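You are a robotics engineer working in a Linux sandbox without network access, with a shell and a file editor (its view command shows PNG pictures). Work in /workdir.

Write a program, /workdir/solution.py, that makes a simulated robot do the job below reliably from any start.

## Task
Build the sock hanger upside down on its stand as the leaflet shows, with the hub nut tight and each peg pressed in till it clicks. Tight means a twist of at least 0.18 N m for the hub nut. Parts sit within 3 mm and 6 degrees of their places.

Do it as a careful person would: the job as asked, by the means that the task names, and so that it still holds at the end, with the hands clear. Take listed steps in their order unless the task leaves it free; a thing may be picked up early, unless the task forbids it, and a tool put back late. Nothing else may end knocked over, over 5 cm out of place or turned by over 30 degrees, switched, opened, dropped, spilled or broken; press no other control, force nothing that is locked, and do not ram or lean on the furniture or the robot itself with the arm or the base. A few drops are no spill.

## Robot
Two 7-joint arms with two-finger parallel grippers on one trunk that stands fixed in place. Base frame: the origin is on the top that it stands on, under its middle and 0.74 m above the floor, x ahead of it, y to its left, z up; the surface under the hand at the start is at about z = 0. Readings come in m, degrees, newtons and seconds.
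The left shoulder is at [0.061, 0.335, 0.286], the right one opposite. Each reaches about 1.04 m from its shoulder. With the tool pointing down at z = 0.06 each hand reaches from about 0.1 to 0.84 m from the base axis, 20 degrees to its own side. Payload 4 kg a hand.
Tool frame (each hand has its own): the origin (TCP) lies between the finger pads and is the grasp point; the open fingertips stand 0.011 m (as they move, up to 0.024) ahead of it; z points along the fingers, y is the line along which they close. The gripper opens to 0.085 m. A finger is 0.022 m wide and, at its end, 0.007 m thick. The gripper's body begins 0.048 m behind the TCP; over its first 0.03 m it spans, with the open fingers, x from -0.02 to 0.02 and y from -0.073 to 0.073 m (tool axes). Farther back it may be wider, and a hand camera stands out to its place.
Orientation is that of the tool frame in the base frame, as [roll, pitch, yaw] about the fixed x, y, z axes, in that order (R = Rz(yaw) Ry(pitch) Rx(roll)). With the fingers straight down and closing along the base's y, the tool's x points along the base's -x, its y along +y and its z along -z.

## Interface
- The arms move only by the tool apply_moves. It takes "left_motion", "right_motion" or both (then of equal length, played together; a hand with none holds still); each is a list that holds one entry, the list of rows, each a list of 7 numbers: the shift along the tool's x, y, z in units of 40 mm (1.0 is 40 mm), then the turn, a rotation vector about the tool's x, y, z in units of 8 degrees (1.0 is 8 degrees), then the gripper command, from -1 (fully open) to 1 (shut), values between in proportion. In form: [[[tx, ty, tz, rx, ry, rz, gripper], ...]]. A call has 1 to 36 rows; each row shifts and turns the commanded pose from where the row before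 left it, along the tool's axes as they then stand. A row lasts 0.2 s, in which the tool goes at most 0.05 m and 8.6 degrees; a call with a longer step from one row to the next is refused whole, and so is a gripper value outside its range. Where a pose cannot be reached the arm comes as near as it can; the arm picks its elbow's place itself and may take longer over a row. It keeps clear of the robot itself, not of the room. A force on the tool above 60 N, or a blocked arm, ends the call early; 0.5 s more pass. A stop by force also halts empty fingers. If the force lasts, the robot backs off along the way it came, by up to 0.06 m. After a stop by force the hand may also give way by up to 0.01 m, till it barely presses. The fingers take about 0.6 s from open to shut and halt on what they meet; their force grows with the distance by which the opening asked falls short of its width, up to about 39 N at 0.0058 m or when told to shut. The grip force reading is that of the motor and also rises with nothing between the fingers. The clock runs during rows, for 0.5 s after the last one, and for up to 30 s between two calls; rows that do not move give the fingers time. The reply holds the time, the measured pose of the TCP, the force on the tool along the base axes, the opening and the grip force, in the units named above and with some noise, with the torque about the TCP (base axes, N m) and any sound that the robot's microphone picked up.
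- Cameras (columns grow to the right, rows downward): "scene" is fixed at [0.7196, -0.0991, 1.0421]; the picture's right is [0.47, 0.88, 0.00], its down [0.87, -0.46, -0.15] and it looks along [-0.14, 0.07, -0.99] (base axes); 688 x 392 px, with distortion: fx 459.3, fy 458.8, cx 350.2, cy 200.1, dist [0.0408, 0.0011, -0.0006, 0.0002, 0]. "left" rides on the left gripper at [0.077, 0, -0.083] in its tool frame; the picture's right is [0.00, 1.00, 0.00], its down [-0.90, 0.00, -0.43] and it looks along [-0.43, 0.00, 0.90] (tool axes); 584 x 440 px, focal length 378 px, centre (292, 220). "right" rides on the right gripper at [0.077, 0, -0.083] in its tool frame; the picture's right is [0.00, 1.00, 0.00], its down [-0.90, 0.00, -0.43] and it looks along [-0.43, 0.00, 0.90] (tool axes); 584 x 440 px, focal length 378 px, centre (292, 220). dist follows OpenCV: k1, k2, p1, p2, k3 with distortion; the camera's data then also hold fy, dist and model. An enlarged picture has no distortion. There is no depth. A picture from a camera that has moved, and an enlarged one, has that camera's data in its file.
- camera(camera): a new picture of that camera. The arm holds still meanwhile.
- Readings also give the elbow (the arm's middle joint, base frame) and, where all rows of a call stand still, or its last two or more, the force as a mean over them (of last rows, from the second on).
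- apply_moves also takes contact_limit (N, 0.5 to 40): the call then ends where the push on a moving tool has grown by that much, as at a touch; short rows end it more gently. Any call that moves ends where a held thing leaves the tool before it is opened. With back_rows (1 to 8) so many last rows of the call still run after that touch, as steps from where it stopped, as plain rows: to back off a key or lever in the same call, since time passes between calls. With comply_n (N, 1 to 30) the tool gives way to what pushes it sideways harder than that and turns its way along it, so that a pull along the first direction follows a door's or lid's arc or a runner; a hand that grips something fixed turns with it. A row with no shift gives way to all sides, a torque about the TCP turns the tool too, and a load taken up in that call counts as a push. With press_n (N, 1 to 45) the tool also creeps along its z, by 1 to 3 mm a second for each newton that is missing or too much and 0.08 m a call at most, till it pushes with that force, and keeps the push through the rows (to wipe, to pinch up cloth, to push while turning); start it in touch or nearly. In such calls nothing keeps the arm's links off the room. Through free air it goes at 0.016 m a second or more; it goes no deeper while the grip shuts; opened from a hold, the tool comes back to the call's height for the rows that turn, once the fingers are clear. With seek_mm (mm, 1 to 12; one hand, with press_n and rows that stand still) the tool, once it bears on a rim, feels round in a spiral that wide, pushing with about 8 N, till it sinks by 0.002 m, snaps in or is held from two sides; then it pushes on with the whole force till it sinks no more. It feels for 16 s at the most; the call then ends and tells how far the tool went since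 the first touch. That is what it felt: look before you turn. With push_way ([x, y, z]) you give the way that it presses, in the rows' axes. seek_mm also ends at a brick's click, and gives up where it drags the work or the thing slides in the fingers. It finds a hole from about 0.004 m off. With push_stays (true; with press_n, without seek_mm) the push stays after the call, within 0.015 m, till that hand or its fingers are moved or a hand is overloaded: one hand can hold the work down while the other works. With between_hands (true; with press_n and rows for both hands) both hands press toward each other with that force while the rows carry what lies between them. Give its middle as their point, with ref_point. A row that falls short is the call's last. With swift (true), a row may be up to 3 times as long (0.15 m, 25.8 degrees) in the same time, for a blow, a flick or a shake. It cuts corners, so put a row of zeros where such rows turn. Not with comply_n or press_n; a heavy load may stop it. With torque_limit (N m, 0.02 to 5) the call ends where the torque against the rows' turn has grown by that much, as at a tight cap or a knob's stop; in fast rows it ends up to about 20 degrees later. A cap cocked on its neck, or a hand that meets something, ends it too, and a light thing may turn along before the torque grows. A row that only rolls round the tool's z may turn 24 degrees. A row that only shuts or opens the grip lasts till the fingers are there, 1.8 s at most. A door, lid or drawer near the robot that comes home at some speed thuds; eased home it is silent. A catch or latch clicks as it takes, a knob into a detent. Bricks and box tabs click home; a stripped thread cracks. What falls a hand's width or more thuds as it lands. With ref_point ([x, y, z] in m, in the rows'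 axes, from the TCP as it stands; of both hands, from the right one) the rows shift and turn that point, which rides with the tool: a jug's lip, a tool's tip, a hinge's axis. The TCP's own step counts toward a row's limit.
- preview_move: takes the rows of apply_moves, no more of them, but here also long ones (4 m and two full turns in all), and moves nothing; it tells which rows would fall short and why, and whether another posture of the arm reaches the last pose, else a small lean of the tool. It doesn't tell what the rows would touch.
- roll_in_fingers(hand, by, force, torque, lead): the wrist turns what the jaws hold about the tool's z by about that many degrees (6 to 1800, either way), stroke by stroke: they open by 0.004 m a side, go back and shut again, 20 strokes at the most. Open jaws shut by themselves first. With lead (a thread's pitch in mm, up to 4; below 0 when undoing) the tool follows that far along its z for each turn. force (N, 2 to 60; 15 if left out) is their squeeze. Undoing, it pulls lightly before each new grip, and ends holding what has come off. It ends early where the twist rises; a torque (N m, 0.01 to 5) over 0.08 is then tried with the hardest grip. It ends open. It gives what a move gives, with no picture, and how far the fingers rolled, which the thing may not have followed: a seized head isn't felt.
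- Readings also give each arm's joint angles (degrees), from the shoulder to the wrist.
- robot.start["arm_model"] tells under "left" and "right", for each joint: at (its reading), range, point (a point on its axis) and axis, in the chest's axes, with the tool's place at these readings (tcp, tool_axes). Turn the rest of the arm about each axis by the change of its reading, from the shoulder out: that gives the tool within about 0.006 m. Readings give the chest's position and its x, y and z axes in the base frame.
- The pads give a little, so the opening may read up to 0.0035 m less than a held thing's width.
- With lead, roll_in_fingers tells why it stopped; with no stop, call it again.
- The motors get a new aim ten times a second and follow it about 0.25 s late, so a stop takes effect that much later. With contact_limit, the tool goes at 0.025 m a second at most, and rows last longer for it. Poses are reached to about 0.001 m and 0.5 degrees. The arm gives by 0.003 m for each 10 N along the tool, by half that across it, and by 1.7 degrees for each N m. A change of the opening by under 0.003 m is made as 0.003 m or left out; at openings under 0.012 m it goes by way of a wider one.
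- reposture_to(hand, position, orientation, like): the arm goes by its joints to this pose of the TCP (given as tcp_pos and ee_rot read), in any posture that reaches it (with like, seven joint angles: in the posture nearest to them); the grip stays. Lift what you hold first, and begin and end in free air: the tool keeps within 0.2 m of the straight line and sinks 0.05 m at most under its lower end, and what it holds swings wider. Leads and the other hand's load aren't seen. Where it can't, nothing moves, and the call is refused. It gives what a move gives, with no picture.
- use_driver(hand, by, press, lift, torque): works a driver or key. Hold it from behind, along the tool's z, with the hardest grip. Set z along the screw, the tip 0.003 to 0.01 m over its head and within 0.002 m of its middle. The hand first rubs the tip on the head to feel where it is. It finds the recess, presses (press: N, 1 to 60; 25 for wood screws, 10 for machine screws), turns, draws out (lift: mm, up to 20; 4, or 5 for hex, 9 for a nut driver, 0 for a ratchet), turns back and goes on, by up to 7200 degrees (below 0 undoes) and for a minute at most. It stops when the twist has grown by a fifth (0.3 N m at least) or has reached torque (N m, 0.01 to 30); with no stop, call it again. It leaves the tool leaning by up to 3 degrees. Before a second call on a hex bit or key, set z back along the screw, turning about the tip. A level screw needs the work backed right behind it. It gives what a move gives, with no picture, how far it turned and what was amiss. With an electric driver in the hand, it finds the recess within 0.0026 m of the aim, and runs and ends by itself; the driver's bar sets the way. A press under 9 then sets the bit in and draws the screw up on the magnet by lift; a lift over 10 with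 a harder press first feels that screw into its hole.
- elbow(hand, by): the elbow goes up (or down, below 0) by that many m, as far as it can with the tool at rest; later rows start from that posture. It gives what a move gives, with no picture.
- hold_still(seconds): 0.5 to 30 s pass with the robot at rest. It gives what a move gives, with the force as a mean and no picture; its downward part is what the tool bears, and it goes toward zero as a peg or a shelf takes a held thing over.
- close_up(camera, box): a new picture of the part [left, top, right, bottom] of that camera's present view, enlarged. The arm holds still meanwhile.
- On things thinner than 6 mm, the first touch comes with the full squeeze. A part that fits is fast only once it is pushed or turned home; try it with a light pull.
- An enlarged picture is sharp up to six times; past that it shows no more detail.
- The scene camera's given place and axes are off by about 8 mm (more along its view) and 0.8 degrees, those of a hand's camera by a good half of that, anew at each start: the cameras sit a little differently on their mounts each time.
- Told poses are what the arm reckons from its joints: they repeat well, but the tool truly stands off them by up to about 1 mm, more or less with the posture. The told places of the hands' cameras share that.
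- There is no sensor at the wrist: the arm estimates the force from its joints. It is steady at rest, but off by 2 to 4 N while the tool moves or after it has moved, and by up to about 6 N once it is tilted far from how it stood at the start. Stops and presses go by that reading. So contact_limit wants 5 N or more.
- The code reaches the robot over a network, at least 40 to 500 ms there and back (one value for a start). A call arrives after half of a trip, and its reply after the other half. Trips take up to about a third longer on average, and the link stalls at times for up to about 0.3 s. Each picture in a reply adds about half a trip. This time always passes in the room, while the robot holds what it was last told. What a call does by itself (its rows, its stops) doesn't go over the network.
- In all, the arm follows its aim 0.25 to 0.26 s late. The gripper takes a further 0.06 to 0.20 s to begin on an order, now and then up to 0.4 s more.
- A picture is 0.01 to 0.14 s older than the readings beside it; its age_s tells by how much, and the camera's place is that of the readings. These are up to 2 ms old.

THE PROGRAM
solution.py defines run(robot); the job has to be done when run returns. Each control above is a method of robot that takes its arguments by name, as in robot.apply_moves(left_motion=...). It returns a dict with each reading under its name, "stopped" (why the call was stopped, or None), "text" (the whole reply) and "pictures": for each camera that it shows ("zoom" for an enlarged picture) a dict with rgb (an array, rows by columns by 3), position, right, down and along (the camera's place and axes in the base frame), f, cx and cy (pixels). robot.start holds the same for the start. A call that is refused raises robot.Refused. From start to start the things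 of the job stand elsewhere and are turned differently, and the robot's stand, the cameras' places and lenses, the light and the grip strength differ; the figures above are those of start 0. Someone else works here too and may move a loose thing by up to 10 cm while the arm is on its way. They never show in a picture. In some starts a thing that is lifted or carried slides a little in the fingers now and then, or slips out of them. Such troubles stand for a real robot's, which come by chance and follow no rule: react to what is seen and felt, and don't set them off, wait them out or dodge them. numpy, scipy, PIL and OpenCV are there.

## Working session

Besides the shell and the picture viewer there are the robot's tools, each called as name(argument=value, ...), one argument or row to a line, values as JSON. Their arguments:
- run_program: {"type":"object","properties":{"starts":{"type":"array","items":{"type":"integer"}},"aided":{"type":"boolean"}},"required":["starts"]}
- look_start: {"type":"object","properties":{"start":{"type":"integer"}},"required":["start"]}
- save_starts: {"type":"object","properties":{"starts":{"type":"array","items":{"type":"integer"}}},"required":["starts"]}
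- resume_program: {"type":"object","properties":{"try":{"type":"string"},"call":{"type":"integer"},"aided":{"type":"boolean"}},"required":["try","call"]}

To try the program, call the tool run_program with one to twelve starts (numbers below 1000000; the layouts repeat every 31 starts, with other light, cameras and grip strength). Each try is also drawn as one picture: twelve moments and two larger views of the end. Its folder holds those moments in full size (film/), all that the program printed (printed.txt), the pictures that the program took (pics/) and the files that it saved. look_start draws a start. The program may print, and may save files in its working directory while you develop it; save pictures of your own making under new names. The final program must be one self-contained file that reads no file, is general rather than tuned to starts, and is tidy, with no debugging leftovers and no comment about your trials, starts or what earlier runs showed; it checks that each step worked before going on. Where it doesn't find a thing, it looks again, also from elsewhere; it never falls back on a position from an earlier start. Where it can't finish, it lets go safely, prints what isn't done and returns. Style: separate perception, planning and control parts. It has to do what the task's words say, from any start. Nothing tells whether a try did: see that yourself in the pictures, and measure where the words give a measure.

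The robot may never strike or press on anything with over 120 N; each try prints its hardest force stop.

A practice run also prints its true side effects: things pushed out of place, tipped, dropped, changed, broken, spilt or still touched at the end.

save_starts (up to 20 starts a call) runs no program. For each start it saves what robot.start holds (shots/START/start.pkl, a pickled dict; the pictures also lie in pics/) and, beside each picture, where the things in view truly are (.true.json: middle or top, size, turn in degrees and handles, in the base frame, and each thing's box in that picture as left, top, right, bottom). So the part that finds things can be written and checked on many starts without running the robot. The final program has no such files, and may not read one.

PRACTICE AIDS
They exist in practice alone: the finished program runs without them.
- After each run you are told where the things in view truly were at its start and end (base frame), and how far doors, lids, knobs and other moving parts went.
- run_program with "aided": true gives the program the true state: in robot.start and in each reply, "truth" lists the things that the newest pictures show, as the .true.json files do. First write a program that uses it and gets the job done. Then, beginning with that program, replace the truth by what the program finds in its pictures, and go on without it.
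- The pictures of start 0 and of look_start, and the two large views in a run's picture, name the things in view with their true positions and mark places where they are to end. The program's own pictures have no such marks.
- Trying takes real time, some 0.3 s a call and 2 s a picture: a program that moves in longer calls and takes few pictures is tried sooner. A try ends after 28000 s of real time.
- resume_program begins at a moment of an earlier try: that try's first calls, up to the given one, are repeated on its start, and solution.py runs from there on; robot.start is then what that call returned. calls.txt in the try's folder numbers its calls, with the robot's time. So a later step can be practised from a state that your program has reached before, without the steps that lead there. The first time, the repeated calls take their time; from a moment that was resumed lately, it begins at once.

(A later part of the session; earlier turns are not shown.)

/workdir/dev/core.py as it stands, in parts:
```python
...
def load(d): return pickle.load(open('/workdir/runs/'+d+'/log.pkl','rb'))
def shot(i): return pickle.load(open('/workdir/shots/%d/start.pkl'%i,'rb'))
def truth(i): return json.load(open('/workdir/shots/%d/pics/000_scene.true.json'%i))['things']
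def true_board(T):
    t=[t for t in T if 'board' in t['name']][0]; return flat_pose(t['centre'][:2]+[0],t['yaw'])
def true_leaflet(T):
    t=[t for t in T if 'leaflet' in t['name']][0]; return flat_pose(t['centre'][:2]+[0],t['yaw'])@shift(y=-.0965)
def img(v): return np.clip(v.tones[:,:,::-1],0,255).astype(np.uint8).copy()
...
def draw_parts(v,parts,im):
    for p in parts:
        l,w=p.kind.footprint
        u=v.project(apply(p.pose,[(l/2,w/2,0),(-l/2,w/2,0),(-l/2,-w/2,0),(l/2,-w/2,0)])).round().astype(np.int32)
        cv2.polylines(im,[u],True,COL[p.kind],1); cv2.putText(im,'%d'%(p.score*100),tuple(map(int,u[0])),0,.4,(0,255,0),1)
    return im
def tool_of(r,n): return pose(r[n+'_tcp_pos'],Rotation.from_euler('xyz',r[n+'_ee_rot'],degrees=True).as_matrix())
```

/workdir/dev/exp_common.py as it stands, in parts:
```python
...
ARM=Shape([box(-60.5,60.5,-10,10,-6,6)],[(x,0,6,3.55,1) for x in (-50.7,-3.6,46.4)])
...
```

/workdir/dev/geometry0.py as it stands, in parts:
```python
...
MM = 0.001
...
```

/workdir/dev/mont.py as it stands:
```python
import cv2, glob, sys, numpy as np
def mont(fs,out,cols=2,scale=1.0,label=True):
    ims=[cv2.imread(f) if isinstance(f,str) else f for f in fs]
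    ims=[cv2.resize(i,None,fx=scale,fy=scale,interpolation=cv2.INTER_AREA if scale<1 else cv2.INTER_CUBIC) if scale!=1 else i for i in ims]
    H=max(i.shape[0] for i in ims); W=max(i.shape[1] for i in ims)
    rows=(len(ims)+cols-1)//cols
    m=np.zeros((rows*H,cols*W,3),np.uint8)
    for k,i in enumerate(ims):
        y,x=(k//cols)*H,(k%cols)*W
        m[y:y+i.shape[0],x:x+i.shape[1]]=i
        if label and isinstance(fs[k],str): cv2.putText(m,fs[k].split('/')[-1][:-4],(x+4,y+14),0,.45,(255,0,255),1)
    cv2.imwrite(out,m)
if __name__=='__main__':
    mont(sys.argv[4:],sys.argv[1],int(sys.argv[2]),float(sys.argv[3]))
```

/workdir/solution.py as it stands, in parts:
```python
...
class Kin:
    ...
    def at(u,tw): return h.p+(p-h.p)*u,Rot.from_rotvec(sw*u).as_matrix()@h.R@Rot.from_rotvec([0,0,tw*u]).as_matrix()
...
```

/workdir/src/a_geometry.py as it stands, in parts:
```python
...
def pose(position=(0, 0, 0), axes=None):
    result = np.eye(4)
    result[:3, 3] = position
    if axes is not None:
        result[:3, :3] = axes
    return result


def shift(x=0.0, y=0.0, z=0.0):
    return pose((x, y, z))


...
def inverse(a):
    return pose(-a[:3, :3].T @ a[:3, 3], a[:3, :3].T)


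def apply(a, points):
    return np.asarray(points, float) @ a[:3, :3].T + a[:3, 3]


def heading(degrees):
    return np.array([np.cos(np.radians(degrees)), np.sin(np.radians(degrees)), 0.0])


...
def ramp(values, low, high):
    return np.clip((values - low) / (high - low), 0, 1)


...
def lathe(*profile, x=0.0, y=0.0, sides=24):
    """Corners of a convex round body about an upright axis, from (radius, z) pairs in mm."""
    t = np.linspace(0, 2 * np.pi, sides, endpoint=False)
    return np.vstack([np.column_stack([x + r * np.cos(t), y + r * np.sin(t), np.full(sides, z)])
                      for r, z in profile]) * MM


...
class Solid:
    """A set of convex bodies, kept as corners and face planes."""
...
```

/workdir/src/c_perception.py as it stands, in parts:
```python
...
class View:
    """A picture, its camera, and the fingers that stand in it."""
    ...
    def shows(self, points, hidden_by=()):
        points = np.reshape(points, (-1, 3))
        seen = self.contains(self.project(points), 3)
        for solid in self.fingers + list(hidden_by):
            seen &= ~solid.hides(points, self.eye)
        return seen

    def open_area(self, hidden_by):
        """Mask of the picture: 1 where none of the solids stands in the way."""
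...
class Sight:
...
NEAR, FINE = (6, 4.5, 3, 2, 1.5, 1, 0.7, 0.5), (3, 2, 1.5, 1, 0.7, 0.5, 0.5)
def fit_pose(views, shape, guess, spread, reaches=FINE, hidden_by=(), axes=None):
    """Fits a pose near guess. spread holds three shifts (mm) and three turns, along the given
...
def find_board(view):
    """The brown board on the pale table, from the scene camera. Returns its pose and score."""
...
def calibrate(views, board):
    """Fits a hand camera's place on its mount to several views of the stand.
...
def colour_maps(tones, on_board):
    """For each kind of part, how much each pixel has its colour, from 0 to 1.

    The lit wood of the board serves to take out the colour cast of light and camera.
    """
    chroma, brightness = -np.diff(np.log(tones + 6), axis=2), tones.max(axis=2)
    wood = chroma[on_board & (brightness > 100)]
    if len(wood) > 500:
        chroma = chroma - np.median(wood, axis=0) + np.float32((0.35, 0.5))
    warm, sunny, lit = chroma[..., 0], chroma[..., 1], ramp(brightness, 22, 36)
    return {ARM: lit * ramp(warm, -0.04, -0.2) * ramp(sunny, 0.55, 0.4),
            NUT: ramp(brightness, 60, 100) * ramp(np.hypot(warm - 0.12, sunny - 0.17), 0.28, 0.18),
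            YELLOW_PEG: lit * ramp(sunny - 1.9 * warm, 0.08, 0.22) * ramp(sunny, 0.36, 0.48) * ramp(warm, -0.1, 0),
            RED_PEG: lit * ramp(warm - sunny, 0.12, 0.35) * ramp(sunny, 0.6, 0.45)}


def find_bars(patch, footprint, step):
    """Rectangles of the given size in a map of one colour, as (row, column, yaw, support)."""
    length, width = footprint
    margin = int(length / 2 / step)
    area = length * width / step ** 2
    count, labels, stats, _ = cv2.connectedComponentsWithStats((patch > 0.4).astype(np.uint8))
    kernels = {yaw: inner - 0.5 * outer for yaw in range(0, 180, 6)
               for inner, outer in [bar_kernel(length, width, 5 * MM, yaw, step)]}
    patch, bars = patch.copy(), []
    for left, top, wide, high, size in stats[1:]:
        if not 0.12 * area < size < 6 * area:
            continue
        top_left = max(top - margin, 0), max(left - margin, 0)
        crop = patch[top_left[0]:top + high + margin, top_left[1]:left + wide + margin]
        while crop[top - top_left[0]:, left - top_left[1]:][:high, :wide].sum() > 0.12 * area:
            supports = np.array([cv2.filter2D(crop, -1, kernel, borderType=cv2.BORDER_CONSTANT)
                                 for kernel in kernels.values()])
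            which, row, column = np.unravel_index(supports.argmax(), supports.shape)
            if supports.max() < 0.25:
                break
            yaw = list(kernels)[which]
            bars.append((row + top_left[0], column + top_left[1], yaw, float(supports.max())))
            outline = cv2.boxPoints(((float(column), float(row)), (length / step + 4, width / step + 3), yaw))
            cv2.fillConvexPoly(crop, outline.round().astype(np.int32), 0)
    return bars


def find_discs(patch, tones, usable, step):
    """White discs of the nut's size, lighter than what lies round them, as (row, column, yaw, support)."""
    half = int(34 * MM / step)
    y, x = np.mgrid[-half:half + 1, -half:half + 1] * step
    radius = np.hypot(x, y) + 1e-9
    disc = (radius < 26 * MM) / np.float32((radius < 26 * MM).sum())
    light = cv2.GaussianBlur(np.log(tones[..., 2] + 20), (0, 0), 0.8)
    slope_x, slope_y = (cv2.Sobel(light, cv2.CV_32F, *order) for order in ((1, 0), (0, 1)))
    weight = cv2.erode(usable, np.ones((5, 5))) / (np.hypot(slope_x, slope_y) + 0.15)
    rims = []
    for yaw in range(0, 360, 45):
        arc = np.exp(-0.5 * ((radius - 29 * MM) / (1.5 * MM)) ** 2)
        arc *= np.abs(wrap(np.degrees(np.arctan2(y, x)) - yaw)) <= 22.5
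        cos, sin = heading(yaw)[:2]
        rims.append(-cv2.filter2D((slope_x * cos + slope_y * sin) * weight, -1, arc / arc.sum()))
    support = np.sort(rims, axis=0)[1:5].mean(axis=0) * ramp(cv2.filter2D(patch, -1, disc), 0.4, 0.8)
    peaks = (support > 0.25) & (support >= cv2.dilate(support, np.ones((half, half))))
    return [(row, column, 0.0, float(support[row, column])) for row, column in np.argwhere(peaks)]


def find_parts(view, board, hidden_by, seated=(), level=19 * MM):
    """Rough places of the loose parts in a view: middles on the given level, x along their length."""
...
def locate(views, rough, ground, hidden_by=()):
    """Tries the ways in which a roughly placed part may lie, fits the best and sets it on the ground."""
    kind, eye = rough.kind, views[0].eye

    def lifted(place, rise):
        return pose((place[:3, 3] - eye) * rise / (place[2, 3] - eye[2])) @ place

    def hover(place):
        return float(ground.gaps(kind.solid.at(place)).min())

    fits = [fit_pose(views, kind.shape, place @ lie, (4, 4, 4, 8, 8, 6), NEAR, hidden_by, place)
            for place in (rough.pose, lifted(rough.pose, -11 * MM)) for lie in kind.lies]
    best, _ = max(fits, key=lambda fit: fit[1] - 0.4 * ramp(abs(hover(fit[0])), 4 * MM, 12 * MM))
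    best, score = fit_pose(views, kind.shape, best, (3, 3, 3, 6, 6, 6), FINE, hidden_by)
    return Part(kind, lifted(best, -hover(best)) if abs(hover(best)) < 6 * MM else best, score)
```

View /workdir/pics/t5.png

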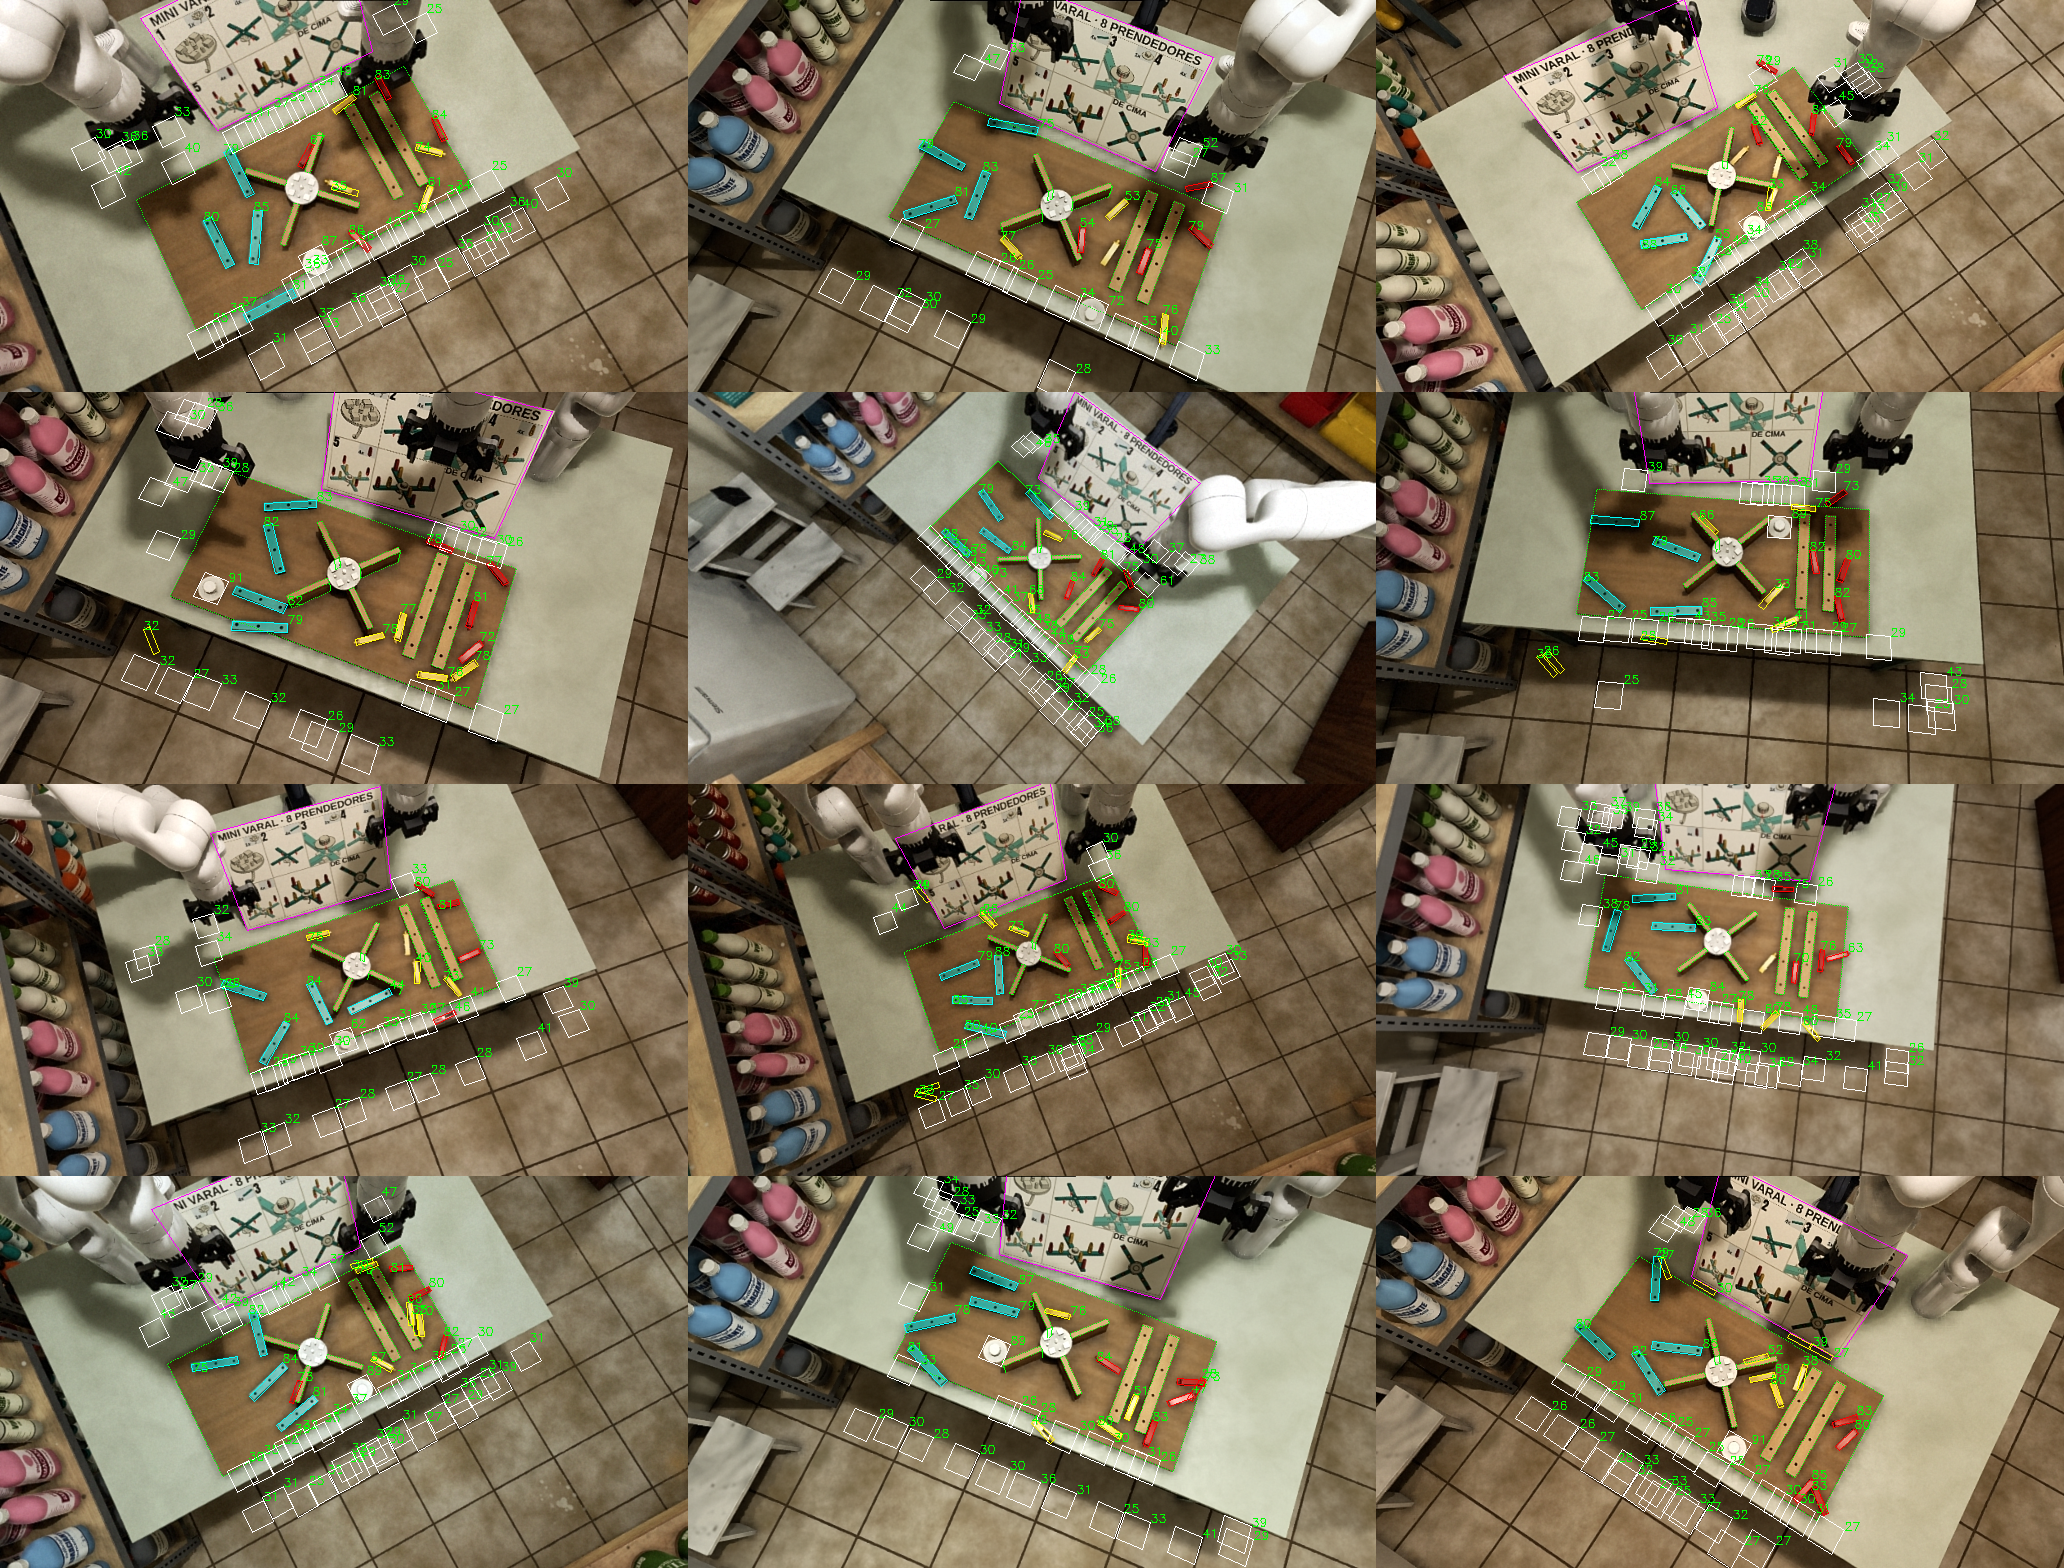

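```bash
cd /workdir; python3 - <<'E'
p='src/c_perception.py'; s=open(p).read()
s=s.replace('''    return {ARM: lit * ramp(warm, -0.04''','''    golden = sunny + 0.14 * ramp(brightness, 190, 250)
    return {ARM: lit * ramp(warm, -0.04''')
s=s.replace("lit * ramp(sunny - 1.9 * warm, 0.08, 0.22) * ramp(sunny, 0.36, 0.48) * ramp(warm, -0.1, 0),","lit * ramp(golden - 1.9 * warm, 0.08, 0.22) * ramp(golden, 0.38, 0.5) * ramp(warm, -0.1, 0),")
s=s.replace("peaks = (support > 0.25)","peaks = (support > 0.45)").replace("if supports.max() < 0.25:","if supports.max() < 0.33:")
old=s[s.index("    fits = [fit_pose(views, kind.shape, place @ lie"):s.index("    best, score = fit_pose(views, kind.shape, best, (3")]
new='''    best, best_merit = rough.pose, -1.0
    for slide, rise in itertools.product((0, -8, 8, -16, 16), (0, -11)):
        place = lifted(rough.pose @ shift(x=slide * MM), rise * MM)
        for lie in kind.lies:
            fitted, score = fit_pose(views, kind.shape, place @ lie, (4, 4, 4, 8, 8, 6), NEAR, hidden_by, place)
            merit = score - 0.4 * ramp(abs(hover(fitted)), 4 * MM, 12 * MM)
            if merit > best_merit:
                best, best_merit = fitted, merit
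        if rise and best_merit > 0.77:
            break
'''
s=s.replace(old,new)
open(p,'w').write(s)
E
cd dev; python3 t9.py | cut -c1-120 | awk '$0 ~ /fit 0\.[0-7]/ || NR==1 || NR==46'; cat > t12.py <<'E'
from core import *
# recall and false detections on scene + start hand views + hub views
def rate(tag,v,T,B,hid):
    ps=find_parts(v,B,hid); th=[t for t in T if t['name'].split()[-1] in('arm','peg','nut')]; out=[]; used=set()
    for t in th:
        nm=t['name'].split()[-1]; c=np.array(t['centre'])
        l={'arm':.06,'peg':.033,'nut':.03}[nm]
        vis=v.shows(c+np.linspace(-l,l,9)[:,None]*heading(t['yaw']),hid).mean()
        m=[p for p in ps if p.kind.name.endswith(nm) and np.linalg.norm(p.pose[:2,3]-c[:2])<(.015 if vis>.9 else .04)]
        used|=set(map(id,m))
        if not m and vis>.9: out.append('MISS %s %s'%(nm,apply(inverse(B),c)[:2]))
        if len(m)>1: out.append('dup %s %s'%(nm,[round(p.score,2) for p in m]))
        elif m and vis>.9 and m[0].score<.55: out.append('weak %s %.2f'%(nm,m[0].score))
    out+=['false %s %.2f %s'%(p.kind.name,p.score,apply(inverse(B),p.pose[:3,3])[:2].round(2)) for p in ps if id(p) not in used]
    if out: print(tag,'; '.join(out))
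for i in range(12):
    st=shot(i); T=truth(i); v=View(st['pictures']['scene']); B,s=find_board(v); Bt=true_board(T)
    hid=[Solid([lathe((75,-400),(75,10))]).at(tool_of(st,n)) for n in('left','right')]+[EASEL.at(true_leaflet(T)),STAND.at(Bt)]
    rate('%ds'%i,View(st['pictures']['scene'],inverse(v.told)@Bt@inverse(B)@v.told),T,Bt,hid)
for d,i in (('005_start3',3),('006_start0',0),('006_start4',4),('006_start8',8)):
    L=load(d); T=truth(i); Bt=true_board(T)
    for h in ('left','right'):
        vs=[View(e['pic'],opening=e['gap']) for e in L[1:] if e['tag']=='hub' and e['hand']==h]
        C,Bh,Hh,s=calibrate(vs,Bt)
        for e in L[1:]:
            if e['hand']==h and e['tag'] in('hub','partfull'): rate('%d%s'%(i,h[0]),View(e['pic'],C,e['gap']),T,Bh,[EASEL.at(true_leaflet(T)),STAND.at(Bh)])
E
python3 t12.py
```

```text
3 l peg rough 0.60 [-12.025   8.368] fit 0.93 [-0.8  0.8  0.7] yaw -0.2 tilt 87/93 roll 89 0.24 0.61
3 r nut rough 0.88 [ 0.916 -0.159] fit 0.78 [1.7 0.2 0. ] yaw 0.0 tilt 0/0 roll 90 0.20 0.21
0 r nut rough 0.85 [-0.669  0.096] fit 0.78 [-0.2  0.4 -1.1] yaw 0.0 tilt 0/0 roll 90 0.19 0.23
4 r nut rough 0.57 [-3.26   0.734] fit 0.74 [-0.9  0.4 -0.9] yaw 0.0 tilt 21/20 roll 69 0.19 0.96
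8 l peg rough 0.65 [ 2.706 -2.625] fit 0.75 [ 1.9 -1.2  3. ] yaw -90.0 tilt 90/90 roll 1 0.22 1.89
8 l peg rough 0.87 [ 5.134 -3.13 ] fit 0.87 [ 1.3 -1.1  0.7] yaw 0.6 tilt 87/93 roll 89 0.25 0.37
8 r nut rough 0.84 [-0.004 -0.666] fit 0.78 [-0.2 -1.1 -1.4] yaw 0.0 tilt 0/0 roll 90 0.22 0.23
1s weak peg 0.55; weak peg 0.43; false hub nut 0.47 [-0.36  0.27]
2s false hub nut 0.48 [-0.1  -0.18]
3s false hub nut 0.47 [-0.49  0.05]; false yellow peg 0.33 [-0.34 -0.27]
4s false hub nut 0.48 [ 0.1  -0.18]; false hub nut 0.53 [ 0.26 -0.18]
5s false hub nut 0.52 [0.15 0.19]; false yellow peg 0.37 [-0.39 -0.29]
6s weak arm 0.44; weak peg 0.47
7s false hub nut 0.45 [ 0.36 -0.31]; false yellow peg 0.34 [-0.41 -0.25]
8s false hub nut 0.61 [ 0.12 -0.19]; false hub nut 0.46 [-0.1  -0.18]; false hub nut 0.49 [ 0.22 -0.18]; false hub nut 0.46 [-0.44  0.16]
9s false hub nut 0.46 [-0.34  0.25]
10s weak peg 0.47; false hub nut 0.50 [-0.42  0.15]
3l weak peg 0.54; false yellow peg 0.61 [ 0.15 -0.08]; false red peg 0.50 [ 0.09 -0.33]; false red peg 0.37 [ 0.15 -0.34]; false red peg 0.34 [ 0.1  -0.27]
3l MISS peg [ 0.302 -0.104]; false yellow peg 0.54 [ 0.28 -0.12]; false yellow peg 0.45 [ 0.32 -0.08]
3l false arm 0.41 [-0.12 -0.11]; false hub nut 0.53 [-0.01 -0.24]
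3r MISS peg [ 0.301 -0.103]; dup peg [0.66, 0.35]; false yellow peg 0.48 [ 0.38 -0.34]; false yellow peg 0.35 [ 0.29 -0.27]; false yellow peg 0.48 [ 0.31 -0.12]; false yellow peg 0.73 [ 0.32 -0.11]; false red peg 0.46 [ 0.02 -0.35]; false red peg 0.37 [ 0.07 -0.35]; false red peg 0.44 [ 0.06 -0.29]; false red peg 0.48 [ 0.13 -0.28]
0l false hub nut 0.49 [ 0.03 -0.18]
0l false hub nut 0.46 [-0.07  0.17]
0r dup peg [0.77, 0.34]
4l dup peg [0.73, 0.48]; false hub nut 0.46 [0.07 0.19]
4r false arm 0.37 [-0.08  0.14]
8l false arm 0.38 [-0.3  -0.02]
8r false arm 0.34 [-0.26  0.1 ]
```

```bash
cd /workdir/dev; cat > t13.py <<'E'
from core import *
L=load('005_start3'); T=truth(3); Bt=true_board(T); ims=[]
for h in ('left','right'):
    vs=[View(e['pic'],opening=e['gap']) for e in L[1:] if e['tag']=='hub' and e['hand']==h]
    C,Bh,Hh,s=calibrate(vs,Bt)
    for e in L[1:]:
        if e['hand']==h and e['tag'] in('hub','partfull'):
            v=View(e['pic'],C,e['gap']); ps=find_parts(v,Bh,[EASEL.at(true_leaflet(T)),STAND.at(Bh)])
            if any(p.kind is YELLOW_PEG and p.score<.75 for p in ps):
                ims.append(draw_parts(v,ps,img(v)))
                m=colour_maps(cv2.GaussianBlur(v.tones,(0,0),1),v.open_area([Solid([SLAB]).at(Bh)])<.5)
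                ims.append((np.dstack([m[ARM],m[YELLOW_PEG],m[RED_PEG]])*255).astype(np.uint8))
mont(ims[:8],'/workdir/pics/t5.png',cols=4,scale=.8)
E
python3 t13.py
```

```text
(no output)
```

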